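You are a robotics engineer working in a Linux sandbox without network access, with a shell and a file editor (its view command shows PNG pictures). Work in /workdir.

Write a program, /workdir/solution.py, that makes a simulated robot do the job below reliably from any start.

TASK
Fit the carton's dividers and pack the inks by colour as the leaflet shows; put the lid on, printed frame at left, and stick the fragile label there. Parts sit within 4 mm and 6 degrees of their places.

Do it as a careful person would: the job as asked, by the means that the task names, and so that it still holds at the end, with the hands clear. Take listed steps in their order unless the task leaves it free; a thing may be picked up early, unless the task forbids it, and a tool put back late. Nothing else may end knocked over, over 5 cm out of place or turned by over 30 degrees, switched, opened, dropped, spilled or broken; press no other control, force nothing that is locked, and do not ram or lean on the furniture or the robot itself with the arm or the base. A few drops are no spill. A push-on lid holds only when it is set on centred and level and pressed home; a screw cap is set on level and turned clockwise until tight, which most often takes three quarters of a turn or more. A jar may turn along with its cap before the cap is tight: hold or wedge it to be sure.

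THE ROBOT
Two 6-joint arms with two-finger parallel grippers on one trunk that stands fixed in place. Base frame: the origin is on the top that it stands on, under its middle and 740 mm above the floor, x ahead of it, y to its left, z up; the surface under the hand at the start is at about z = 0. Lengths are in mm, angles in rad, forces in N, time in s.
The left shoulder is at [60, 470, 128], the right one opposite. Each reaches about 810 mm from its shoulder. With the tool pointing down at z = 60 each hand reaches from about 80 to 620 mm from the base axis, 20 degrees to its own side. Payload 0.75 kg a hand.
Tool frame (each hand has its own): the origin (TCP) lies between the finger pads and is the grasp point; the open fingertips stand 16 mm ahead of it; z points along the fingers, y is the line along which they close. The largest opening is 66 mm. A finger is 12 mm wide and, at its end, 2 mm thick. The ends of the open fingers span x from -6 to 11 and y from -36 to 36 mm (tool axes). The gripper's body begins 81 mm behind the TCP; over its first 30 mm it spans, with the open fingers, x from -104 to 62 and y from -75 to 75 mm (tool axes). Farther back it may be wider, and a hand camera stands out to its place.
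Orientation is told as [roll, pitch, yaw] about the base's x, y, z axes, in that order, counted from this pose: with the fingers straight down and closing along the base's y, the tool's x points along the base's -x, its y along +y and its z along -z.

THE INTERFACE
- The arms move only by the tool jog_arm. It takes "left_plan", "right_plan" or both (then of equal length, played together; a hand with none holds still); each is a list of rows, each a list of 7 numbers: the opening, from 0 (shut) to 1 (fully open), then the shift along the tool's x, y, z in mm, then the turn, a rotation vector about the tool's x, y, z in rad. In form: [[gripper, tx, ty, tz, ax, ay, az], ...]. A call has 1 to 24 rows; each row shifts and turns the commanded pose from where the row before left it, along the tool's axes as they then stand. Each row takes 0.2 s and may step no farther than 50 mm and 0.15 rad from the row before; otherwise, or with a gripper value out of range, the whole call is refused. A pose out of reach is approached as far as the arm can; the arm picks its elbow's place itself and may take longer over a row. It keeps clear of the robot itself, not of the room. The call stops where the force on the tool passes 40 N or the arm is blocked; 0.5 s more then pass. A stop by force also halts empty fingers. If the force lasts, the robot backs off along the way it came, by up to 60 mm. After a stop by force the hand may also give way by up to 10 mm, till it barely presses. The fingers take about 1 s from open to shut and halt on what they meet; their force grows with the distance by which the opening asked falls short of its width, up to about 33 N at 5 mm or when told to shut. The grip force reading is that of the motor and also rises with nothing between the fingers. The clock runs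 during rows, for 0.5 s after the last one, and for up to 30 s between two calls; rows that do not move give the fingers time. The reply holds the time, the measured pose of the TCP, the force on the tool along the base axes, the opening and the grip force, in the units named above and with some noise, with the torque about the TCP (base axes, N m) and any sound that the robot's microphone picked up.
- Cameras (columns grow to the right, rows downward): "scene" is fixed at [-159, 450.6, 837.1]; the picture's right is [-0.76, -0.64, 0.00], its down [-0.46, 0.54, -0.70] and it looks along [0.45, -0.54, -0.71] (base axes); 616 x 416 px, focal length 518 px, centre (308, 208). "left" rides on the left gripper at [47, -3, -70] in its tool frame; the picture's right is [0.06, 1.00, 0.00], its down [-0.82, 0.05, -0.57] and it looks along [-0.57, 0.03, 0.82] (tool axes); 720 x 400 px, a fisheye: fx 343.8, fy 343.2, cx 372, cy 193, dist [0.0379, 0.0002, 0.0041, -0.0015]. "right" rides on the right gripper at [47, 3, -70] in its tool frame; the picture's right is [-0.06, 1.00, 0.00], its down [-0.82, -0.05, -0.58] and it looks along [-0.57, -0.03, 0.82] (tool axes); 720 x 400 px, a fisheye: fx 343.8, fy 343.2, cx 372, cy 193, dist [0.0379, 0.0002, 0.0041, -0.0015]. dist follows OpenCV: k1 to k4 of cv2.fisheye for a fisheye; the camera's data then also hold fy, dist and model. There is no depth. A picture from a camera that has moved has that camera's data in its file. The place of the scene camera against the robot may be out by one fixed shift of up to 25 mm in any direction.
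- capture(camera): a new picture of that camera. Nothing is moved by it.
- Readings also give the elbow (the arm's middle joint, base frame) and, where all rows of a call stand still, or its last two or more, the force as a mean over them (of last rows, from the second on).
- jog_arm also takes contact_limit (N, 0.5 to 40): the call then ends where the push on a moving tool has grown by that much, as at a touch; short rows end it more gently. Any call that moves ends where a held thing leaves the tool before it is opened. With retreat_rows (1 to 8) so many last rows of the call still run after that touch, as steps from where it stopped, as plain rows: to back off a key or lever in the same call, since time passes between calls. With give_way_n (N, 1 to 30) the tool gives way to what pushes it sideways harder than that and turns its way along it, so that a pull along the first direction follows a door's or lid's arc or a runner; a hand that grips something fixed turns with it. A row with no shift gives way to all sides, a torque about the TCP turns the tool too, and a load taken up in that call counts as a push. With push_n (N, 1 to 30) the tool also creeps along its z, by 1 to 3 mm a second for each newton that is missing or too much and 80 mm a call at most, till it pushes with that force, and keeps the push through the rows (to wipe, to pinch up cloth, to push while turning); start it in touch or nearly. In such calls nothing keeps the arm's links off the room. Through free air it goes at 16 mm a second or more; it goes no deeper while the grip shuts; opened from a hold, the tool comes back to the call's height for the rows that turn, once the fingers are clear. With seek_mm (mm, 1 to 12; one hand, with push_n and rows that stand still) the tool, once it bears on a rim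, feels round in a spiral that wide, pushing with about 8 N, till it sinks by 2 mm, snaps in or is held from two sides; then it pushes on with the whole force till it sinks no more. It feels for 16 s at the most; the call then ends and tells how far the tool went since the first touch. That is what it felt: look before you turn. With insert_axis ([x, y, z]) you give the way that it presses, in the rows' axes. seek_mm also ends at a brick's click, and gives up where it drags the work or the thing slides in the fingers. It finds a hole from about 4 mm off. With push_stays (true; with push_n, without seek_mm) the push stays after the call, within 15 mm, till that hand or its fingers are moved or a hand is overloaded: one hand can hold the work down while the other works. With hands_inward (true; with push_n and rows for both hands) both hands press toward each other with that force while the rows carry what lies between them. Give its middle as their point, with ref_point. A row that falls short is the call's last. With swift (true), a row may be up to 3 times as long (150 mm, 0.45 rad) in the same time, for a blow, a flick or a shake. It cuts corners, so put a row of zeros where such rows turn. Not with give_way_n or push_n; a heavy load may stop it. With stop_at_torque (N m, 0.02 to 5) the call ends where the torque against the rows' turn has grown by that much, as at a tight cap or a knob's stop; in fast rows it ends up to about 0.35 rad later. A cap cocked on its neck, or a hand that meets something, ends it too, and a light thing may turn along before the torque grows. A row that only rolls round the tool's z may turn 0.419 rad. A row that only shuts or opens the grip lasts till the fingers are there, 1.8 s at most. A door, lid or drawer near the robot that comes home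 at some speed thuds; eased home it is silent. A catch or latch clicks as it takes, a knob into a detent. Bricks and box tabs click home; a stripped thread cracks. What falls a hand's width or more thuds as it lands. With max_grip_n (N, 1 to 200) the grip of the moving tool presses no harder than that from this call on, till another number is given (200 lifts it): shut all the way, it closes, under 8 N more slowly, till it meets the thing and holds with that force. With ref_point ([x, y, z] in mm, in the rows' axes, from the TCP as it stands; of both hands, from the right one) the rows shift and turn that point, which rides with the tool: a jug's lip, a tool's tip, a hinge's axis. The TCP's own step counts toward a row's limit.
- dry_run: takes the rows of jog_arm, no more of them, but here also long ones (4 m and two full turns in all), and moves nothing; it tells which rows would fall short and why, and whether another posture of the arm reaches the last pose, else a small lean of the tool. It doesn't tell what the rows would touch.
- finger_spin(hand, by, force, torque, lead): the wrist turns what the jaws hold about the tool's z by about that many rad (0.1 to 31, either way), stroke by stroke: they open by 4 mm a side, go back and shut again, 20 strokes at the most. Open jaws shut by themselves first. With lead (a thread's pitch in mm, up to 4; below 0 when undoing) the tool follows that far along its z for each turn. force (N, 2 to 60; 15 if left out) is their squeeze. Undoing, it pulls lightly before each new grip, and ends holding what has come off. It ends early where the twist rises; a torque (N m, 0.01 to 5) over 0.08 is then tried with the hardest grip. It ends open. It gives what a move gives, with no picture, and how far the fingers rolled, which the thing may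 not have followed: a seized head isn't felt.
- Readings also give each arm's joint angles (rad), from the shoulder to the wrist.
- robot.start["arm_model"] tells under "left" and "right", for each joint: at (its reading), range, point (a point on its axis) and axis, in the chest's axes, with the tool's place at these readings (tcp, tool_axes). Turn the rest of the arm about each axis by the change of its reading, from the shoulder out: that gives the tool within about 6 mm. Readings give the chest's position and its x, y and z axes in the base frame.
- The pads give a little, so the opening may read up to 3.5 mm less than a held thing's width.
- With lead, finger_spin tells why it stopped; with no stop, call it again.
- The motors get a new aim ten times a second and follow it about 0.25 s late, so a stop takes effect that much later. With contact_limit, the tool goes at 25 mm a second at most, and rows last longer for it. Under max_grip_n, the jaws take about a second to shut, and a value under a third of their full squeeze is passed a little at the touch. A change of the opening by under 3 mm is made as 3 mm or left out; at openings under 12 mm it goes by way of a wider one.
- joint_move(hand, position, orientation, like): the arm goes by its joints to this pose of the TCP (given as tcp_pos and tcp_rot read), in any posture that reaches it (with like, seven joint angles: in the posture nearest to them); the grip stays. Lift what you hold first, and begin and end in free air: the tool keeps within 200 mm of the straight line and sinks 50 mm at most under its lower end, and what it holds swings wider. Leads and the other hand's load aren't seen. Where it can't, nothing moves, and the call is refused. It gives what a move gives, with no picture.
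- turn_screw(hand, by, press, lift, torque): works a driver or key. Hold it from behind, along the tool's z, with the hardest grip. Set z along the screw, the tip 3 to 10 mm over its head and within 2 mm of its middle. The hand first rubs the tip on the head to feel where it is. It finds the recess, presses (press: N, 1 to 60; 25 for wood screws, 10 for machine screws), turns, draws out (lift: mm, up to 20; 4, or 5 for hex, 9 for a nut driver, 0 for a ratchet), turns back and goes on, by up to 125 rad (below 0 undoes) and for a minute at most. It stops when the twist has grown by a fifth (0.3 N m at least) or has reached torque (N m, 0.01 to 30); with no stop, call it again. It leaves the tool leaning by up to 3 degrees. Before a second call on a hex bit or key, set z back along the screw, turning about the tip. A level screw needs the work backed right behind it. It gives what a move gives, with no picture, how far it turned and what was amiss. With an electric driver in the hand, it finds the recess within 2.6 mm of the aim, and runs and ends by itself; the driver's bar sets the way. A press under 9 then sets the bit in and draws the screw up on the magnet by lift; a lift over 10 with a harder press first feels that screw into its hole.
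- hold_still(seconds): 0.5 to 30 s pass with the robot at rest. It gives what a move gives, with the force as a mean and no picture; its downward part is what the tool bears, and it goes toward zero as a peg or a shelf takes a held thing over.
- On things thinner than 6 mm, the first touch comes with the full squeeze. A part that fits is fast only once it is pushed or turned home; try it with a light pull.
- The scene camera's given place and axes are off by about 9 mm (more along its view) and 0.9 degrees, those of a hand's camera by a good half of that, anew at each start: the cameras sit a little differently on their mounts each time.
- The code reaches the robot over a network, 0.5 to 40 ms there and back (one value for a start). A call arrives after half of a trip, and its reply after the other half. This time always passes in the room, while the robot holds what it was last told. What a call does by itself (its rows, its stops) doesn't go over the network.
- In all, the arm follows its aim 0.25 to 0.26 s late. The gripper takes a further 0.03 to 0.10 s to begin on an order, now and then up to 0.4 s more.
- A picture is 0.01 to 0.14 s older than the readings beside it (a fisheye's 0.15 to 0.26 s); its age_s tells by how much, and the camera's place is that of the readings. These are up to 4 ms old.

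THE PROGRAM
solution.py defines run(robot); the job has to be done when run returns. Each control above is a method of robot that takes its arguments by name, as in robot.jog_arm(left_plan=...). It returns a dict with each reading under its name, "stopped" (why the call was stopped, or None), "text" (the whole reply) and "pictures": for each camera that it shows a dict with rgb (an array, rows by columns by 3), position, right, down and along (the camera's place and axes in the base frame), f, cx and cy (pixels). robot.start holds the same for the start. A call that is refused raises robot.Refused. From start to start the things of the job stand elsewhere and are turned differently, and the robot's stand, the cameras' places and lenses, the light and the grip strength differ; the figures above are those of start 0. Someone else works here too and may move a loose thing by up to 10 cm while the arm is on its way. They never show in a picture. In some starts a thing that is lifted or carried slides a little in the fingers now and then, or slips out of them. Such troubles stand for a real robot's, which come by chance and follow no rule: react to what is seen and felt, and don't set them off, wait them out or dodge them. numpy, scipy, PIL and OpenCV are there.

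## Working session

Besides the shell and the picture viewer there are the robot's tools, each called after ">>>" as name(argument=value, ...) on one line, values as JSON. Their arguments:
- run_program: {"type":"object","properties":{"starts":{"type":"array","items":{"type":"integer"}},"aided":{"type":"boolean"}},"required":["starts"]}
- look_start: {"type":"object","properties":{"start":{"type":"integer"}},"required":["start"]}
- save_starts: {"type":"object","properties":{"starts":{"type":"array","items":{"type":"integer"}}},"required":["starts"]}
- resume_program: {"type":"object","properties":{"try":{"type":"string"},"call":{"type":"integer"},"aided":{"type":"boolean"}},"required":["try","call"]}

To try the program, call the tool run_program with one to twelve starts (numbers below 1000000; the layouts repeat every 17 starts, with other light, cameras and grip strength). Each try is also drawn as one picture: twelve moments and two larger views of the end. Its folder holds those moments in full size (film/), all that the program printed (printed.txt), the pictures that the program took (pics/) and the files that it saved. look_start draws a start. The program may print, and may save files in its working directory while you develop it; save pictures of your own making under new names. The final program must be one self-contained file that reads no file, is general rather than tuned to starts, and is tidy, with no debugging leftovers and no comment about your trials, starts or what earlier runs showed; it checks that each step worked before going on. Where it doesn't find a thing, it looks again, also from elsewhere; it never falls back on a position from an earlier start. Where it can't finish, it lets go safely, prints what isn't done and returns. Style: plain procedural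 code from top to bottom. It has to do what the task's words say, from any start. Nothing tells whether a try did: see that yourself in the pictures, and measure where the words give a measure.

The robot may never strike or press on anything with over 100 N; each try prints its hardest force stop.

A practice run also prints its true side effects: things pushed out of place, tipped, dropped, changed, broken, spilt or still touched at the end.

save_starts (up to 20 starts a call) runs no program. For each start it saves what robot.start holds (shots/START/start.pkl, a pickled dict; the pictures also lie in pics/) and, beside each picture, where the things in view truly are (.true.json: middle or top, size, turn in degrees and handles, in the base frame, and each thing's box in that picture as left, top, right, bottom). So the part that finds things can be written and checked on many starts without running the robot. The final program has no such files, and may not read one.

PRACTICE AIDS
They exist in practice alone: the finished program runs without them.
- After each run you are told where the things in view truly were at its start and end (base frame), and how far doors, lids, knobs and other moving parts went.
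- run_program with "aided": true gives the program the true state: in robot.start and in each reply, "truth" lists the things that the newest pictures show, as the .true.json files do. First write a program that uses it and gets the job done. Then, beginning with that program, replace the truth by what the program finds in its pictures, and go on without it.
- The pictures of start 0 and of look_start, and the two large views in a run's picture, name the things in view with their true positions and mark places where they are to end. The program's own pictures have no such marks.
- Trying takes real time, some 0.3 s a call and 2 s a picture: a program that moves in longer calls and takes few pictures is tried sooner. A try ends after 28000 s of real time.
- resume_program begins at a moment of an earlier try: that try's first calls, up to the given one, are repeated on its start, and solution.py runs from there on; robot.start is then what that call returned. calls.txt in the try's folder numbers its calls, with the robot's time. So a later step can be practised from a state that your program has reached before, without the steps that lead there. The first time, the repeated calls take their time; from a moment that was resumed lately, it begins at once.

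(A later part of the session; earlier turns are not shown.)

```bash
cd /workdir; wc -l src/*.py; cat src/00_head.py src/10_arm.py
```

```text
   97 src/00_head.py
  204 src/10_arm.py
  235 src/20_see.py
  181 src/30_cal.py
  190 src/40_plan.py
   37 src/90_run.py
   37 src/95_dev.py
  981 total
"""Packs eight ink bottles into a carton with dividers, puts the lid on and sticks the fragile label on it.

The hands first photograph the table from several sides. The edges of the things in these pictures give
both the things' places and the errors of the arms' readings. Every step then looks again from close by.
Poses are 4 x 4 matrices in mm; a thing's own frame lies at the middle of its foot, x along its length.
"""
import cv2
import numpy as np
from numpy.linalg import inv, norm
from scipy.linalg import block_diag
from scipy.optimize import least_squares
from scipy.spatial.transform import Rotation

# The robot.
SIDE = {"left": -1, "right": 1}
OTHER = {"left": "right", "right": "left"}
SHOULDER = {hand: np.array([60.0, -470.0 * side, 128.0]) for hand, side in SIDE.items()}
ELBOW_OFFSET, LINK, HAND, REACH = 59.55, 300.0, 199.8, 592.0
JOINT_LOW = np.array([-2.9, -1.7, 0.5, -2.9, -1.7, -2.95])
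JOINT_HIGH = np.array([2.9, 1.17, 2.95, 2.9, 2.1, 2.95])
ERROR_SPREAD = np.repeat([7, 0.015, 0.015, 0.05, 5, 0.004], 3)
CAMERA_PLACE = {hand: (47.25, 2.75 * side, -69.8) for hand, side in SIDE.items()}
CAMERA_TURN = {hand: Rotation.from_matrix(np.transpose([[-0.06 * side, 0.998, 0], [-0.817, -0.049 * side, -0.575],
                                                        [-0.574, -0.035 * side, 0.818]])).as_rotvec()
               for hand, side in SIDE.items()}
FULL_OPENING = 66.0
PAD = np.array([2.5, 0.0, 8.0])
# One finger in the tool frame, y counted from its pad: its silhouette, the rim of what it hides, and balls that hold it.
FINGER = np.array([[16.5, 20.7, -27.5], [8.46, 0.15, 15.5], [-1.63, 0, 14.9], [-19.7, 5.05, -35]])
FINGER_RIM = np.array([[24, 130, -37], [21, 24, -37], [9, -0.3, 16], [-2, -0.5, 15], [-23, 5.5, -45], [-30, 7.5, -65]])
FINGER_BALLS = np.array([[3, 1, 11, 4], [3, 4, 0, 7], [0, 9, -18, 13], [14, 16, -42, 16], [-14, 16, -42, 16],
                         [0, 18, -65, 26]])
BODY_BALLS = np.array([[0, 55, -96, 24], [0, -55, -96, 24], [0, 0, -100, 36], [55, 0, -84, 30], [-82, 0, -105, 28],
                       [0, 0, -150, 45], [0, 0, -200, 45]])

# The things. Plan: rectangles (x, y, length, width) that show their colour at the heights in levels.
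# Bodies: blocks (x, y, length, width, rounding, height) to keep clear of. Width: where the fingers take them.
CARTON, LID, LABEL, MAT = (189, 93, 55), (198, 102, 50), (46, 74, 0.3), (245, 150, 3)
PITCH, FLOOR = 45.0, 3.0
FAR_EDGE = 560.0
KINDS = {
    "carton": dict(plan=[(0, 0, 189, 93)], levels=(5, 56), cell=4, period=180, foot=3, view=250, width=3, squeeze=12,
                   rise=(10, 10), bodies=[(0, 0, 189, 93, 0, 3), (-93, 0, 3, 93, 0, 55), (93, 0, 3, 93, 0, 55),
                                          (0, -45, 189, 3, 0, 55), (0, 45, 189, 3, 0, 55)]),
    "rack": dict(plan=[(0, 0, 181, 3), (0, -38, 85, 3), (0, -76, 85, 3), (0, -114, 85, 3)], levels=(15, 45), cell=4,
                 period=360, foot=6, bodies=[(0, -57, 60, 145, 0, 15)]),
    "long divider": dict(plan=[(0, 0, 181, 3)], levels=(25, 45), cell=3, period=180, foot=6, view=200, width=3,
                         squeeze=25, rise=(20, 62), bodies=[(0, 0, 181, 3, 0, 46)]),
    "short divider": dict(plan=[(0, 0, 85, 3)], levels=(25, 45), cell=3, period=180, foot=6, view=170, width=3,
                          squeeze=25, rise=(20, 62), bodies=[(0, 0, 85, 3, 0, 46)]),
    "bottle": dict(plan=[(0, 0, 16, 16)], levels=(63, 75), cell=2.5, period=1, foot=0, view=160, width=23.5,
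                   squeeze=25, rise=(10, 62), bodies=[(0, 0, 0, 0, 19, 54), (0, 0, 0, 0, 12, 78)]),
    "lid": dict(plan=[(0, 0, 198, 102)], levels=(3, 48), cell=4, period=180, foot=0, view=250, width=10, squeeze=33,
                rise=(10, 58), bodies=[(0, 0, 198, 102, 0, 50), (0, 0, 64, 10, 0, 75)]),
    "label": dict(plan=[(0, 0, 46, 74)], levels=(75,), cell=2, period=180, foot=75.3, view=160, width=0.3, squeeze=25,
                  rise=(10, 10), bodies=[(0, 0, 46, 74, 0, 1)]),
    "feeder": dict(bodies=[(0, 0, 120, 118, 0, 75)]),
    "mat": dict(plan=[(0, 0, 245, 150)], levels=(3,), cell=4, period=180, foot=0, bodies=[]),
    "trunk": dict(bodies=[(0, 0, 0, 0, 58, 70), (0, 0, 0, 0, 40, 900), (60, 470, 0, 0, 70, 170),
                          (60, -470, 0, 0, 70, 170)]),
}

# The way into a seat: shift along the thing, height and tilt. Dividers go in with one end first.
WAY_IN = {"long divider": [(0, 84, 0.2), (0, 46, 0.2), (-2.5, 47, 0.07), (-2.5, 40, 0)],
          "short divider": [(2.5, 74, 0.2), (2.5, 53, 0.2), (-2.5, 50, 0.15), (-2.5, 44, 0)],
          "bottle": [(0, 66, 0), (0, 55, 0), (0, 40, 0)],
          "lid": [(0, 62, 0), (0, 28, 0), (0, 15, 0)]}

# The leaflet, seen from the carton's printed side: the inks from left to right, and the middle of the lid's frame.
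BACK_ROW, FRONT_ROW = ("green", "blue", "red", "yellow"), ("red", "yellow", "green", "blue")
FRAME_X = -66.2

# Colours: hue, its range, saturations, values; and the mixes of red, green and blue that bring out an edge.
TABLE_COLOUR = np.array([123.0, 154.0, 134.0])
COLOURS = {"card": (35, 22, (0.2, 0.78), (30, 400)), "white": (0, 180, (0, 0.12), (120, 500)),
           "navy": (212, 25, (0.15, 0.7), (20, 130)), "red": (0, 16, (0.25, 1), (70, 500)),
           "green": (138, 20, (0.36, 1), (60, 500)), "blue": (212, 18, (0.3, 1), (85, 500)),
           "yellow": (64, 21, (0.3, 1), (85, 500))}
CARD, BRIGHT, WHITE = np.array([1, 0, -1.0]), np.array([0.7, 0.4, 0.1]), np.array([1, -0.9, 0.5])
INK = {"red": np.array([1, -0.5, -0.5]), "green": np.array([-0.8, 1.1, -0.3]),
       "blue": np.array([-0.8, -0.1, 1]), "yellow": np.array([0.6, 0.6, -1])}

# Places, headings and leans of the hands for the first pictures.
SURVEY = {"left": [(190, 400, 260, 0, 0), (350, 280, 230, 0, 0), (170, 190, 260, -0.3, 0.15), (220, 50, 210, 0, 0),
                   (330, 60, 220, 1.4, 0), (300, 220, 230, -1.57, 0.1), (400, 130, 200, -2.5, 0), (300, 270, 180, -1.45, 0.7)],
          "right": [(190, -400, 260, 0, 0), (390, -470, 230, 0, 0), (330, -330, 260, -1.4, 0), (350, -230, 230, 0, 0),
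                    (170, -190, 260, 0.3, 0.15), (220, -50, 210, 0, 0), (330, -60, 220, -1.4, 0), (300, -220, 230, 1.57, 0.1),
                    (400, -130, 200, 2.5, 0), (400, -330, 230, 2.7, 0), (300, -470, 250, 2.6, 0), (300, -270, 180, 1.45, 0.7)]}
UP = np.array([0.0, 0.0, 1.0])

world, arms, things = {}, {}, []


class Stuck(Exception):
    """The job cannot go on."""


# ---------------------------------------------------------------- poses and kinematics

def pose(place=(0, 0, 0), turn=(0, 0, 0)):
    """4 x 4 matrix from a position and a rotation vector."""
    m = np.eye(4)
    m[:3, :3] = cv2.Rodrigues(np.array(turn, float))[0]
    m[:3, 3] = place
    return m


def twist(m):
    """Position and rotation vector of a 4 x 4 matrix."""
    return np.r_[m[:3, 3], Rotation.from_matrix(m[:3, :3]).as_rotvec()]


def upright(x, y, z, yaw=0.0):
    return pose((x, y, z), (0, 0, yaw))


def raised(m, height):
    return pose((0, 0, height)) @ m


def heading(m):
    return np.arctan2(m[1, 0], m[0, 0])


def wrapped(angle, period=2 * np.pi):
    return (angle + period / 2) % period - period / 2


def carried(m, points):
    return np.asarray(points) @ m[:3, :3].T + m[:3, 3]


def pointing(place, yaw, lean=0.0):
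    """Tool pose with the fingers down, the camera facing yaw and the fingers leant that way."""
    return upright(*place, yaw) @ pose(turn=(0, np.pi - lean, 0))


def forward(hand, q):
    upper = pose(SHOULDER[hand], (0, 0, q[0])) @ pose(turn=(0, q[1], 0))
    fore = upper @ pose((ELBOW_OFFSET, 0, LINK), (0, q[2], 0)) @ pose((0, 0, LINK), (0, 0, q[3]))
    return fore @ pose(turn=(0, q[4], 0)) @ pose((0, 0, HAND), (0, 0, q[5]))


def inverse(hand, tool, near):
    """Joint angles for a tool pose, with the wrist in the posture nearest to the given angles."""
    x, y, z = tool[:3, 3] - HAND * tool[:3, 2] - SHOULDER[hand]
    upper, kink = np.hypot(ELBOW_OFFSET, LINK), np.arctan2(ELBOW_OFFSET, LINK)
    bend = np.arccos(np.clip((x * x + y * y + z * z - upper ** 2 - LINK ** 2) / (2 * upper * LINK), -1, 1))
    lift = np.arctan2(np.hypot(x, y), z) - np.arctan2(LINK * np.sin(bend), upper + LINK * np.cos(bend))
    arm = [np.arctan2(y, x), lift - kink, bend + kink]
    m = (pose(turn=(0, 0, arm[0])) @ pose(turn=(0, lift + bend, 0))).T @ tool
    sign = 1 if m[0, 2] * np.cos(near[3]) + m[1, 2] * np.sin(near[3]) > 0 else -1
    return np.r_[arm, np.arctan2(sign * m[1, 2], sign * m[0, 2]), sign * np.arccos(np.clip(m[2, 2], -1, 1)),
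                 np.arctan2(sign * m[2, 1], -sign * m[2, 0])]


def within_limits(q):
    return bool(np.all((q > JOINT_LOW) & (q < JOINT_HIGH)))


def joints(hand):
    """The arm's joint angles as the motors read them."""
    reply, side = world["reply"], SIDE[hand]
    tool = pose(reply[hand + "_tcp_pos"], Rotation.from_euler("xyz", reply[hand + "_tcp_rot"]).as_rotvec())
    near = np.array(reply[hand + "_joint angles"])[[0, 1, 3, 4, 5, 6]] * [side, 1, 1, side, 1, side]
    return inverse(hand, tool @ pointing((0, 0, 0), 0), near)


def base_error(hand, errors):
    return pose(SHOULDER[hand] + errors[12:15], errors[15:18]) @ pose(-SHOULDER[hand])


def true_tool(hand, q, errors):
    """Where the tool truly is at these readings. Errors: camera mount, joint zeros, arm base; six each."""
    return base_error(hand, errors) @ forward(hand, q + errors[6:12])


def mount(hand, errors):
    """The camera's pose in the tool frame."""
    return pose(errors[:3]) @ pose(CAMERA_PLACE[hand], errors[3:6]) @ pose(turn=CAMERA_TURN[hand])


def tool_now(hand):
    return true_tool(hand, joints(hand), arms[hand]["errors"])


def readings_for(hand, tool, near=np.zeros(6)):
    """The joint readings at which the tool truly has this pose."""
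    errors = arms[hand]["errors"]
    return inverse(hand, inv(base_error(hand, errors)) @ tool, near) - errors[6:12]


# ---------------------------------------------------------------- moving

def lead(hand, q, way):
    """How far the joints' aim has to lie beyond q, against sag and against friction in the way they go."""
    tool = forward(hand, q)
    reach = np.hypot(*(tool[:2, 3] - 130 * tool[:2, 2] - SHOULDER[hand][:2]))
    sag = np.array([0, 0.038 * reach, 10, 0, 0, 0])
    friction = np.array([4.5, 0.025 * reach, 8, 3, 3, 4])
    return (friction * way - sag) / 1000


def drive(hand, path, free=True, **options):
    """Takes the arm through these joint readings. Tells whether it got to the end without a stop."""
    arm, rows = arms[hand], []
    last, aim = joints(hand), forward(hand, arm["aim"])
    for q in path:
        going = np.abs(q - last) > 0.0012
        arm["way"], last = np.where(going, np.sign(q - last), arm["way"]), np.where(going, q, last)
        arm["aim"] = last + lead(hand, last, arm["way"])
        step, aim = inv(aim) @ forward(hand, arm["aim"]), forward(hand, arm["aim"])
        rows.append([arm["opening"] / FULL_OPENING, *twist(step).tolist()])
    for first in range(0, len(rows), 24):
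        world["reply"] = world["robot"].jog_arm(**{hand + "_plan": rows[first:first + 24]}, **options)
        if world["reply"]["stopped"]:
            log("      STOP", hand, world["reply"]["stopped"][:150])
            arm["way"], free = np.zeros(6), True
            break
    if free:
        arm["aim"] = joints(hand) + lead(hand, joints(hand), arm["way"])
    return not world["reply"]["stopped"]


def rows_needed(start, end, step):
    change = twist(inv(start) @ end)
    return max(norm(change[:3]) / step, norm(change[3:]) / 0.11)


def straight(start, end, step):
    count, change = int(rows_needed(start, end, step)) + 1, twist(inv(start) @ end)
    return [start @ pose(*np.split(change * k / count, 2)) for k in range(1, count + 1)]


def follow(hand, tools, **options):
    """Takes the tool through these poses and lets it come to rest."""
    path = [joints(hand)]
    for tool in tools:
        path.append(readings_for(hand, tool, path[-1]))
    return drive(hand, path[1:] + path[-1:], **options)


def slide(hand, target, step=20, **options):
    """Moves the tool along a straight line."""
    return follow(hand, straight(tool_now(hand), target, step), **options)


def settle(hand, target, tolerance=0.7):
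    """Moves the tool to a pose and corrects it until the fingertips stand over their place."""
    for _ in range(4):
        if not slide(hand, target):
            return False
        miss = carried(tool_now(hand), PAD) - carried(target, PAD)
        if norm(miss[:2]) < tolerance and abs(miss[2]) < 2.5 * tolerance:
            break
    return True


def lifted(hand, tool, height):
    """The pose raised to at least that height, and drawn in toward the shoulder as far as that needs."""
    tool = raised(tool, max(0, height - tool[2, 3]))
    wrist = tool[:3, 3] - HAND * tool[:3, 2] - SHOULDER[hand]
    excess = max(0, 1 - np.sqrt(REACH ** 2 - wrist[2] ** 2) / norm(wrist[:2]))
    return pose((*-excess * wrist[:2], 0)) @ tool


def hand_balls(tool, opening=FULL_OPENING):
    """Centres and radii of balls that hold the hand."""
    fingers = FINGER_BALLS + (0, opening / 2, 0, 0)
    balls = np.vstack([fingers, fingers * (1, -1, 1, 1), BODY_BALLS])
    return carried(tool, balls[:, :3]), balls[:, 3]


def hand_gap(tool, other_tool):
    (centres, radii), (other_centres, _) = hand_balls(tool), hand_balls(other_tool)
    return np.min(norm(centres[:, None] - other_centres, axis=2) - radii[:, None] - radii)


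def travel(hand, target, height=140, make_way=True):
    """Goes up, across at that height with all joints turning evenly, and down. The other hand makes way."""
    start = tool_now(hand)
    ends = [readings_for(hand, lifted(hand, tool, height)) for tool in (start, target)]
    marks = [forward(hand, q) for q in np.linspace(*ends, 11)]
    count = int(10 * max(rows_needed(a, b, 32) for a, b in zip(marks, marks[1:]))) + 2
    across = [lifted(hand, true_tool(hand, q, arms[hand]["errors"]), height) for q in np.linspace(*ends, count)]
    tools, other_tool = straight(start, across[0], 25) + across[1:] + straight(across[-1], target, 25), tool_now(OTHER[hand])
    if make_way and min(hand_gap(tool, other_tool) for tool in tools) < 30:
        park(OTHER[hand])
    return follow(hand, tools)


def set_fingers(hand, opening, **options):
    """Opens or shuts the fingers, and gives the opening that they come to."""
    arms[hand]["opening"] = opening
    row = [opening / FULL_OPENING, 0, 0, 0, 0, 0, 0]
    world["reply"] = world["robot"].jog_arm(**{hand + "_plan": [row] * 3}, **options)
    return world["reply"][hand + "_opening"]


def park(hand):
    travel(hand, pointing((230, -430 * SIDE[hand], 260), 0), 200, make_way=False)
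```

```bash
cd /workdir; cat src/20_see.py src/30_cal.py
```

```text
# ---------------------------------------------------------------- pictures

def project(lens, points):
    """Pixels of points given in the camera's frame (fisheye)."""
    off_axis = np.hypot(points[..., 0], points[..., 1]) + 1e-9
    angle = np.arctan2(off_axis, points[..., 2])
    scale = angle * np.polyval([*lens["dist"][::-1], 1], angle ** 2) / off_axis
    return points[..., :2] * scale[..., None] * (lens["f"], lens["fy"]) + (lens["cx"], lens["cy"])


def sample(image, pixels):
    grid = pixels.reshape(len(pixels), -1, 2).astype(np.float32)
    return cv2.remap(image, grid, None, cv2.INTER_LINEAR).reshape(pixels.shape[:-1] + image.shape[2:])


def camera(shot):
    errors = arms[shot["hand"]]["errors"]
    return true_tool(shot["hand"], shot["q"], errors) @ mount(shot["hand"], errors)


def pixels_of(shot, points):
    return project(shot["lens"], carried(inv(camera(shot)), points))


def grid(xs, ys, z):
    return np.stack(np.broadcast_arrays(xs[:, None], ys[None, :], float(z)), -1)


def capture(hand):
    lens = world["robot"].capture(camera=hand)["pictures"][hand]
    return {"hand": hand, "q": joints(hand), "opening": world["reply"][hand + "_opening"], "lens": lens}


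def develop(shot):
    """Masks the hand's own fingers out and evens out the colours by those of the table."""
    lens, hand = shot["lens"], shot["hand"]
    rgb = np.asarray(lens["rgb"], np.float32)
    free = np.zeros(rgb.shape[:2], np.uint8)
    free[3:-3, 3:-3] = 1
    rim = np.vstack([np.linspace(a, b, 12) for a, b in zip(FINGER_RIM, FINGER_RIM[1:])])
    for side in (-1, 1):
        finger = (rim + (0, shot["opening"] / 2, 0)) * (1, side, 1)
        line = project(lens, carried(inv(mount(hand, arms[hand]["errors"])), finger))
        cv2.fillPoly(free, [np.vstack([line, (lens["cx"] + side * 900, 900)]).astype(np.int32)], 0)
    shot["free"] = cv2.erode(free, np.ones((5, 5), np.uint8)).astype(np.float32)
    spots = pixels_of(shot, grid(np.arange(100, 600, 5), np.arange(-560, 400, 5), 0))
    seen = sample(rgb, spots)[sample(shot["free"], spots) > 0.99]
    seen = seen[(seen[:, 1] > 1.04 * seen[:, 0]) & (seen[:, 1] > seen[:, 2]) & (seen[:, 1] > 50)]
    if len(seen) > 200:
        arms[hand]["gain"] = (TABLE_COLOUR / np.median(seen, 0)).astype(np.float32)
    shot["image"] = rgb * arms[hand]["gain"]
    return shot


def has_colour(image, colour):
    hue, saturation, value = np.moveaxis(cv2.cvtColor(image, cv2.COLOR_RGB2HSV), 2, 0)
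    mean_hue, hue_range, saturations, values = COLOURS[colour]
    return ((np.abs(wrapped(hue - mean_hue, 360)) <= hue_range) & (saturation >= saturations[0])
            & (saturation <= saturations[1]) & (value >= values[0]) & (value <= values[1]))


# ---------------------------------------------------------------- finding things roughly, by colour

def gaps(points, others):
    """Distance from each point to the nearest of these things."""
    nearest = np.full(points.shape[:-1], 999.0)
    for other in others:
        local = carried(inv(other["pose"]), points)
        for x, y, length, width, rounding, height in KINDS[other["kind"]]["bodies"]:
            aside = norm(np.maximum(np.abs(local[..., :2] - (x, y)) - (length / 2, width / 2), 0), axis=-1) - rounding
            nearest = np.minimum(nearest, np.hypot(np.maximum(aside, 0), np.maximum(local[..., 2] - height, 0)))
    return nearest


def search(shots, thing, centre=(360, -50), reach=(310, 570)):
    """Best upright pose of a thing by the outline of its colour, and how well that matches (up to 1)."""
    kind = KINDS[thing["kind"]]
    cell = kind["cell"]
    xs, ys = (np.arange(c - r, c + r, cell) for c, r in zip(centre, reach))
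    votes, views = 0, 0
    for shot in shots:
        mask = has_colour(shot["image"], thing["colour"]).astype(np.float32)
        levels = [pixels_of(shot, grid(xs, ys, z)) for z in kind["levels"]]
        seen = np.min([sample(shot["free"], level) for level in levels], 0)
        votes += seen * (2 * np.min([sample(mask, level) for level in levels], 0) - 1)
        views += seen
    untaken = gaps(grid(xs, ys, 0), [other for other in things if other is not thing]) > 5
    votes = (untaken * votes / np.maximum(views, min(len(shots), 3))).astype(np.float32)
    corners = [np.array([[-1, -1], [-1, 1], [1, 1], [1, -1]]) * (length / 2, width / 2) + (x, y)
               for x, y, length, width in kind["plan"]]
    half = int(norm(corners, axis=2).max() / cell) + 7
    best = (None, -1)
    for yaw in np.radians(np.arange(0, kind["period"], 5)):
        turned = np.round(np.dot(corners, upright(0, 0, 0, yaw)[:2, :2].T)[..., ::-1] / cell + half).astype(np.int32)
        inside, hull = np.zeros((2, 2 * half + 1, 2 * half + 1), np.float32)
        cv2.fillPoly(inside, list(turned), 1)
        cv2.fillConvexPoly(hull, cv2.convexHull(np.vstack(turned)), 1)
        ring = cv2.dilate(hull, np.ones((9, 9))) - cv2.dilate(hull, np.ones((3, 3)))
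        match = cv2.filter2D(votes, -1, inside / inside.sum() - ring / ring.sum(), borderType=cv2.BORDER_CONSTANT) / 2
        i, j = np.unravel_index(match.argmax(), match.shape)
        if match[i, j] > best[1]:
            best = (upright(xs[i], ys[j], kind["foot"], yaw), match[i, j])
    return best


# ---------------------------------------------------------------- finding things exactly, by their edges

def edge(start, end, outward, contrast, pitch=4.0):
    """Points along an edge, a row each: place, direction, outward side, and the colour mix that falls across it."""
    length = norm(np.subtract(end, start))
    places = np.linspace(start, end, max(2, int(length / pitch)) + 2)[1:-1]
    return np.c_[places, np.tile(np.r_[np.subtract(end, start) / length, outward, contrast], (len(places), 1))]


def box_edges(eye, size, contrast, top_contrast=None, foot=0.0, bottom=True, pitch=4.0):
    """Silhouette of a box seen from eye, with the near edges of its top if these show."""
    low = np.array([[1, 1, 0], [-1, 1, 0], [-1, -1, 0], [1, -1, 0]]) * np.divide(size, 2) + UP * foot
    high, normals = low + UP * size[2], np.array([[0, 1, 0], [-1, 0, 0], [0, -1, 0], [1, 0, 0]])
    facing = np.sum((eye - high) * normals, 1) / norm(eye - high, axis=1)
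    found = []
    for a in range(-1, 3):
        if facing[a] <= 0:
            found.append(edge(high[a], high[a + 1], normals[a], contrast, pitch))
        elif bottom:
            found.append(edge(low[a], low[a + 1], normals[a] - UP, contrast, pitch))
        if facing[a] > 0.15 and top_contrast is not None:
            found.append(edge(high[a], high[a + 1], normals[a], top_contrast, pitch))
        if facing[a] * facing[a - 1] < 0 and size[2] > 10:
            found.append(edge(low[a], high[a], normals[a] + normals[a - 1], contrast, pitch))
    return np.vstack(found)


def round_edges(eye, radius, low, high, contrast):
    """Silhouette of an upright cylinder seen from eye."""
    distance, toward = np.hypot(*eye[:2]), np.arctan2(eye[1], eye[0])
    grazing = np.arccos(min(1, radius / distance))
    angles = toward + np.linspace(grazing, 2 * np.pi - grazing, 18)
    out = np.c_[np.cos(angles), np.sin(angles), 0 * angles]
    found = [edge(o * radius + UP * low, o * radius + UP * high, o, contrast, 2.5) for o in out[[0, -1]]]
    top = np.c_[out * radius + UP * high, np.cross(UP, out), out, np.tile(contrast + 0.3 * BRIGHT, (len(out), 1))]
    return np.vstack(found + [top])


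def divider_edges(eye, length):
    edges = box_edges(eye, (length, 3, 46), BRIGHT, BRIGHT, bottom=False, pitch=3.0)
    in_slot = (length > 100) & (np.abs(wrapped(edges[:, 0], PITCH)) < 6) & (np.abs(edges[:, 0]) < 60)
    ends = edges[:, 5] != 0
    edges[ends, 9:] = CARD
    return edges[~in_slot & ~(ends & (edges[:, 2] < 15))]


def outline(thing, eye):
    """The edges of a thing that show from eye, all in the thing's own frame."""
    kind = thing["kind"]
    if kind == "fingers":
        found = []
        for side in (-1, 1):
            a, b, c, d = (FINGER + (0, thing["opening"] / 2, 0)) * (1, side, 1)
            found += [edge(a, b, (1, 0, 0), -BRIGHT, 2), edge(b, c, (0, -side, 0), -BRIGHT, 1),
                      edge(c, d, (0, -side, 0), -BRIGHT, 2)]
    elif kind == "carton":
        found = [box_edges(eye, CARTON, CARD, BRIGHT)]
        found += [edge((-85, s * 43.5, 55), (85, s * 43.5, 55), (0, -s, 0), BRIGHT) for s in (-1, 1)]
    elif kind == "rack":
        found = [divider_edges(eye - (0, y, 0), length) + np.eye(12)[1] * y for _, y, length, _ in KINDS[kind]["plan"]]
    elif kind in ("long divider", "short divider"):
        found = [divider_edges(eye, KINDS[kind]["plan"][0][2])]
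    elif kind == "bottle":
        found = [round_edges(eye, 11.7, 61, 78, INK[thing["colour"]])]
    elif kind == "lid":
        found = [box_edges(eye, LID, WHITE, BRIGHT), box_edges(eye, (64, 10, 7.5), -BRIGHT, foot=67.5, pitch=2.0)]
    else:
        found = [box_edges(1000 * UP, LABEL, INK["red"], pitch=2.0)]
    return np.vstack(found)


def edge_pixels(shot, thing, seen_as):
    """The thing's edge points that can be seen, with their pixels and outward normals in the picture."""
    edges = outline(thing, inv(seen_as)[:3, 3])
    pixels, along, out = (project(shot["lens"], carried(seen_as, edges[:, :3] + 0.1 * step))
                          for step in (0, edges[:, 3:6], edges[:, 6:9]))
    normals = (along - pixels)[:, ::-1] * (1, -1)
    normals *= (np.sign(np.sum(normals * (out - pixels), 1)) / (norm(normals, axis=1) + 1e-12))[:, None]
    shows = (sample(shot["free"], pixels) > 0.99) & (norm(along - pixels, axis=1) > 0.012)
    return edges[shows], pixels[shows], normals[shows], shows.mean()


def edge_offsets(shot, edges, pixels, normals, span):
    """How far along its normal the picture's edge lies from each point, and whether there is one."""
    steps = np.arange(-span - 1, span + 1.1, 0.5)
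    line = pixels[:, None] + steps[:, None] * normals[:, None]
    across = (normals[:, ::-1] * (1, -1))[:, None]
    profile = np.einsum("nsc,nc->ns", sum(sample(shot["image"], line + k * across) for k in (-1.5, 0, 1.5)) / 3, edges[:, 9:])
    fall = (profile[:, :-2] - profile[:, 2:]) * (sample(shot["free"], line[:, 1:-1]) > 0.99)
    before, here, after, steps = fall[:, :-2], fall[:, 1:-1], fall[:, 2:], steps[2:-2]
    merit = (here >= before) * (here > after) * np.sqrt(np.maximum(here, 0)) * np.exp(-0.5 * (steps / span) ** 2)
    pick = np.arange(len(edges)), merit.argmax(1)
    between = 0.25 * (before - after)[pick] / np.minimum((before - 2 * here + after)[pick], -1e-6)
    return steps[pick[1]] + between, (merit[pick] > 0) & (here[pick] > 4)


def sight(shot, thing, guess, spread, depth=0.0):
    """Fits a thing's edges in a picture, from a guess of its pose in the camera's frame that is good to
    spread (mm and rad in its own axes) and to the share depth of its distance. None if it is not there."""
    doubt = np.c_[np.diag(spread), depth * np.r_[inv(guess)[:3, 3], 0, 0, 0]]
    seen_as, chance = guess, np.random.default_rng(0)
    for blur, scale in ((4, 1), (3, 0.5), (2, 0.25), (1.2, 0.1)):
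        edges, _, normals, _ = edge_pixels(shot, thing, seen_as)
        if len(edges) < 12:
            return None
        edges, normals = edges[::len(edges) // 100 + 1], normals[::len(edges) // 100 + 1]
        trials = np.vstack([np.zeros(6), scale * chance.normal(size=(500, 7)) @ doubt.T])
        points = edges[:, :3] + trials[:, None, :3] + np.cross(trials[:, None, 3:], edges[:, :3])
        pixels, image = project(shot["lens"], carried(seen_as, points)), cv2.GaussianBlur(shot["image"], (0, 0), blur)
        fall = np.einsum("knc,nc->kn", sample(image, pixels - blur * normals) - sample(image, pixels + blur * normals), edges[:, 9:])
        merit = np.sum(np.tanh(fall / 30) * (sample(shot["free"], pixels) > 0.99), 1)
        seen_as = seen_as @ pose(*np.split(trials[merit.argmax()], 2))
    prior = block_diag(inv(doubt @ doubt.T), 1 / 0.4 ** 2)
    for span in (6, 4, 3, 2, 2):
        edges, pixels, normals, share = edge_pixels(shot, thing, seen_as)
        if len(edges) < 12:
            return None
        offsets, found = edge_offsets(shot, edges, pixels, normals, span)
        slopes = [np.sum((project(shot["lens"], carried(seen_as @ pose(*np.split(step, 2)), edges[:, :3])) - pixels) * normals, 1)
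                  for step in 1e-4 * np.eye(6)]
        slopes = np.c_[np.transpose(slopes) / 1e-4, np.ones(len(edges))]
        so_far, step = np.r_[twist(inv(guess) @ seen_as), 0], np.zeros(7)
        for _ in range(4):
            weighted = slopes.T * found / (1 + (3 * (offsets - slopes @ step) / span) ** 2) ** 2
            step = np.linalg.solve(weighted @ slopes + prior, weighted @ offsets - prior @ so_far)
        seen_as = seen_as @ pose(step[:3], step[3:6])
    fit = np.mean(found & (np.abs(offsets - slopes @ step) < 1))
    covariance = inv(weighted @ slopes + np.diag([1e-4] * 3 + [1] * 3 + [prior[6, 6]]))[:6, :6]
    return {"shot": shot, "thing": thing, "seen_as": seen_as, "covariance": covariance, "fit": fit, "share": share}

# ---------------------------------------------------------------- calibration

def misfit(sighting, expected):
    """A sighting's distance from the pose expected in the camera's frame, in standard deviations."""
    if "weight" not in sighting:
        turn = sighting["seen_as"][:3, :3].T
        sway = np.r_[np.cross(inv(sighting["seen_as"])[:3, 3], turn.T).T, turn] * 0.002
        sighting["weight"] = inv(np.linalg.cholesky(sighting["covariance"] + sway @ sway.T + np.diag([0.3] * 3 + [4e-6] * 3)))
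    return sighting["weight"] @ twist(inv(sighting["seen_as"]) @ expected)


def calibrate(sightings, marks):
    """Finds the arms' errors, and the places of the things in marks, that agree best with all sightings."""
    before = [thing["pose"] for thing in marks]

    def residuals(values):
        for hand, errors in zip(SIDE, np.split(values[:36], 2)):
            arms[hand]["errors"] = errors * ERROR_SPREAD
        for thing, old, (x, y, yaw) in zip(marks, before, values[36:].reshape(-1, 3)):
            thing["pose"] = old @ upright(10 * x, 10 * y, 0, 0.05 * yaw)
        found = [values[:36], 0.1 * values[36:]]
        for sighting in sightings:
            shot = sighting["shot"]
            if sighting["thing"]["kind"] == "fingers":
                expected = inv(mount(shot["hand"], arms[shot["hand"]]["errors"]))
            else:
                expected = inv(camera(shot)) @ sighting["thing"]["pose"]
            found.append(misfit(sighting, expected))
        return np.concatenate(found)

    values = np.r_[arms["left"]["errors"] / ERROR_SPREAD, arms["right"]["errors"] / ERROR_SPREAD, np.zeros(3 * len(marks))]
    for loss in ("soft_l1", "cauchy"):
        values = least_squares(residuals, values, loss=loss, f_scale=2.5, max_nfev=12, ftol=1e-3).x
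    return residuals(values)[len(values):].reshape(-1, 6)


def sight_fingers(shots):
    """The fingers stand still in a hand's pictures, so they show cleanly in the mean of these."""
    hand = shots[0]["hand"]
    image = np.minimum(np.mean([shot["lens"]["rgb"] for shot in shots], 0), 90).astype(np.float32)
    shot = dict(shots[0], image=image, free=np.pad(np.ones_like(image[3:-3, 3:-3, 0]), 3))
    fingers = {"kind": "fingers", "opening": shot["opening"]}
    return sight(shot, fingers, inv(mount(hand, arms[hand]["errors"])), (7, 7, 7, 0.02, 0.02, 0.02))


# ---------------------------------------------------------------- keeping track of the things

def is_good(sighting):
    least = 0.7 if sighting and sighting["thing"]["kind"] in ("carton", "lid") else 0.8
    return bool(sighting) and sighting["fit"] > least and sighting["share"] > 0.45


def sight_at(shot, thing, place, doubt=3.0):
    """A sighting of a thing that stands upright near that place, or None."""
    sighting = sight(shot, thing, inv(camera(shot)) @ place, (doubt, doubt, 1.5, 0.01, 0.01, doubt / 100), 0.005)
    return sighting if is_good(sighting) else None


def standing(sightings, near):
    """The upright pose, as high as near, that agrees best with the sightings."""
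    def residuals(values):
        return np.concatenate([misfit(sighting, inv(camera(sighting["shot"])) @ near @ upright(*values[:2], 0, values[2]))
                               for sighting in sightings] + [[values[2]]])
    x, y, yaw = least_squares(residuals, np.zeros(3), loss="soft_l1", f_scale=2.5).x
    return near @ upright(x, y, 0, yaw)


def put_at(thing, place):
    """Notes a thing's new pose; what sits in it goes along."""
    thing["pose"] = place
    for other in things:
        if other.get("holder") is thing:
            put_at(other, place @ other["seat"])


def facing_like(place, model):
    """The pose, or the pose turned half round, whichever heads more like the model."""
    return place if np.cos(heading(place) - heading(model)) > 0 else place @ upright(0, 0, 0, np.pi)


def refresh(shot, thing):
    """Finds a thing in a picture where it was or else nearby, and tells whether that worked."""
    place = thing["pose"]
    sighting = sight_at(shot, thing, place)
    if not sighting:
        place = facing_like(search([shot], thing, place[:2, 3], (230, 230))[0], place)
        sighting = sight_at(shot, thing, place, 5)
    if sighting:
        put_at(thing, standing([sighting], place))
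    return bool(sighting)


def redness(sighting, points):
    """How much redder than its ground the print at these points of a thing is; None if they are hidden."""
    shot = sighting["shot"]
    pixels = project(shot["lens"], carried(sighting["seen_as"], points))
    if np.mean(sample(shot["free"], pixels)) < 0.9:
        return None
    colours = sample(shot["image"], pixels) + 8
    return np.diff(np.percentile(np.log(colours[..., 0] / colours[..., 1]), [25, 90]))[0]


def print_side(sighting):
    """Above zero if the thing's red print shows on the side where it belongs, below zero if on the other."""
    if sighting["thing"]["kind"] == "carton":
        points, out = grid(np.arange(-84, 80, 1.5), np.arange(6, 30, 1.5), -46.5)[..., [0, 2, 1]], np.array([0, -1, 0])
    else:
        points, out = grid(np.arange(46, 86, 2), np.arange(-20, 21, 2), 50), UP
    eye, total = inv(sighting["seen_as"])[:3, 3], 0
    for sign in (1, -1):
        turn = np.array([sign, sign, 1])
        sight_line = eye - points.mean((0, 1)) * turn
        red = redness(sighting, points * turn)
        if red is not None and sight_line @ (out * turn) > 0.2 * norm(sight_line):
            total += sign * np.clip(red / 0.04 - 2, -1, 1)
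    return total


def add_things(kind, colour, count, shots):
    """Enters the things of a kind that the pictures show best, and gives their sightings."""
    known, tried = len(things), []
    while len(tried) < count + 2 and sum(len(seen) > 3 for _, seen in tried) < count:
        thing = {"kind": kind, "colour": colour, "name": colour + " ink" if kind == "bottle" else kind}
        thing["pose"] = search(shots, thing)[0]
        seen = [sight_at(shot, thing, thing["pose"], 5) for shot in shots]
        tried.append((thing, [sighting for sighting in seen if sighting and sighting["fit"] > 0.85]))
        things.append(thing)
    world.setdefault("dbg", []).append([len(t[1]) for t in tried])
    best = [(thing, seen) for thing, seen in sorted(tried, key=lambda pair: -len(pair[1]))[:count] if seen]
    things[known:] = [thing for thing, _ in best]
    if len(best) < count:
        raise Stuck("not found: " + tried[0][0]["name"])
    for thing, seen in best:
        thing["pose"] = standing(seen, thing["pose"])
    return [sighting for _, seen in best for sighting in seen]


def take_pictures(shift):
    shots = []
    for hand, side in SIDE.items():
        for x, y, z, yaw, lean in SURVEY[hand]:
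            travel(hand, pointing((x + shift, y - side * shift, z), yaw - side * shift / 100, lean))
            shots.append(capture(hand))
        park(hand)
    return shots


def read_table(shots):
    """Calibrates both arms and finds every thing of the job."""
    things[:] = [{"kind": "trunk", "pose": np.eye(4)}]
    sightings = [sight_fingers([shot for shot in shots if shot["hand"] == hand]) for hand in SIDE]
    calibrate(sightings, [])
    carton, rough = {"kind": "carton", "colour": "card"}, []
    for shot in shots:
        place = search([develop(shot)], carton)[0]
        place = facing_like(place, carton.get("pose", place))
        sighting = sight(shot, carton, inv(camera(shot)) @ place, (8, 8, 3, 0.06, 0.06, 0.08), 0.08)
        if is_good(sighting) and sighting["fit"] > 0.88:
            rough.append(sighting)
            carton.setdefault("pose", place)
    if len({sighting["shot"]["hand"] for sighting in rough}) < 2:
        raise Stuck("not found: carton")
    calibrate(sightings + rough, [carton])

    for kind, colour in (("carton", "card"), ("rack", "card"), ("label", "red"), ("lid", "white")):
        sightings += add_things(kind, colour, 1, shots)
        world[kind] = things[-1]
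    calibrate(sightings, things[1:])
    for thing in (world["carton"], world["lid"]):
        thing["print"] = sum(print_side(sighting) for sighting in sightings if sighting["thing"] is thing)
        if thing["print"] < 0:
            thing["pose"] = thing["pose"] @ upright(0, 0, 0, np.pi)
    world["label"]["pose"] = facing_like(world["label"]["pose"], upright(0, 0, 0, -np.pi / 2))
    things.append({"kind": "feeder", "pose": world["label"]["pose"] @ upright(0, 46, -KINDS["label"]["foot"])})
    for _, y, length, _ in KINDS["rack"]["plan"]:
        kind = "long divider" if length > 100 else "short divider"
        things.append({"kind": kind, "name": kind, "colour": "card", "pose": world["rack"]["pose"] @ upright(0, y, 0)})
    for colour in INK:
        add_things("bottle", colour, 2, shots)
    world["mat"] = search(shots, {"kind": "mat", "colour": "navy"}, world["carton"]["pose"][:2, 3], (200, 300))[0]
```

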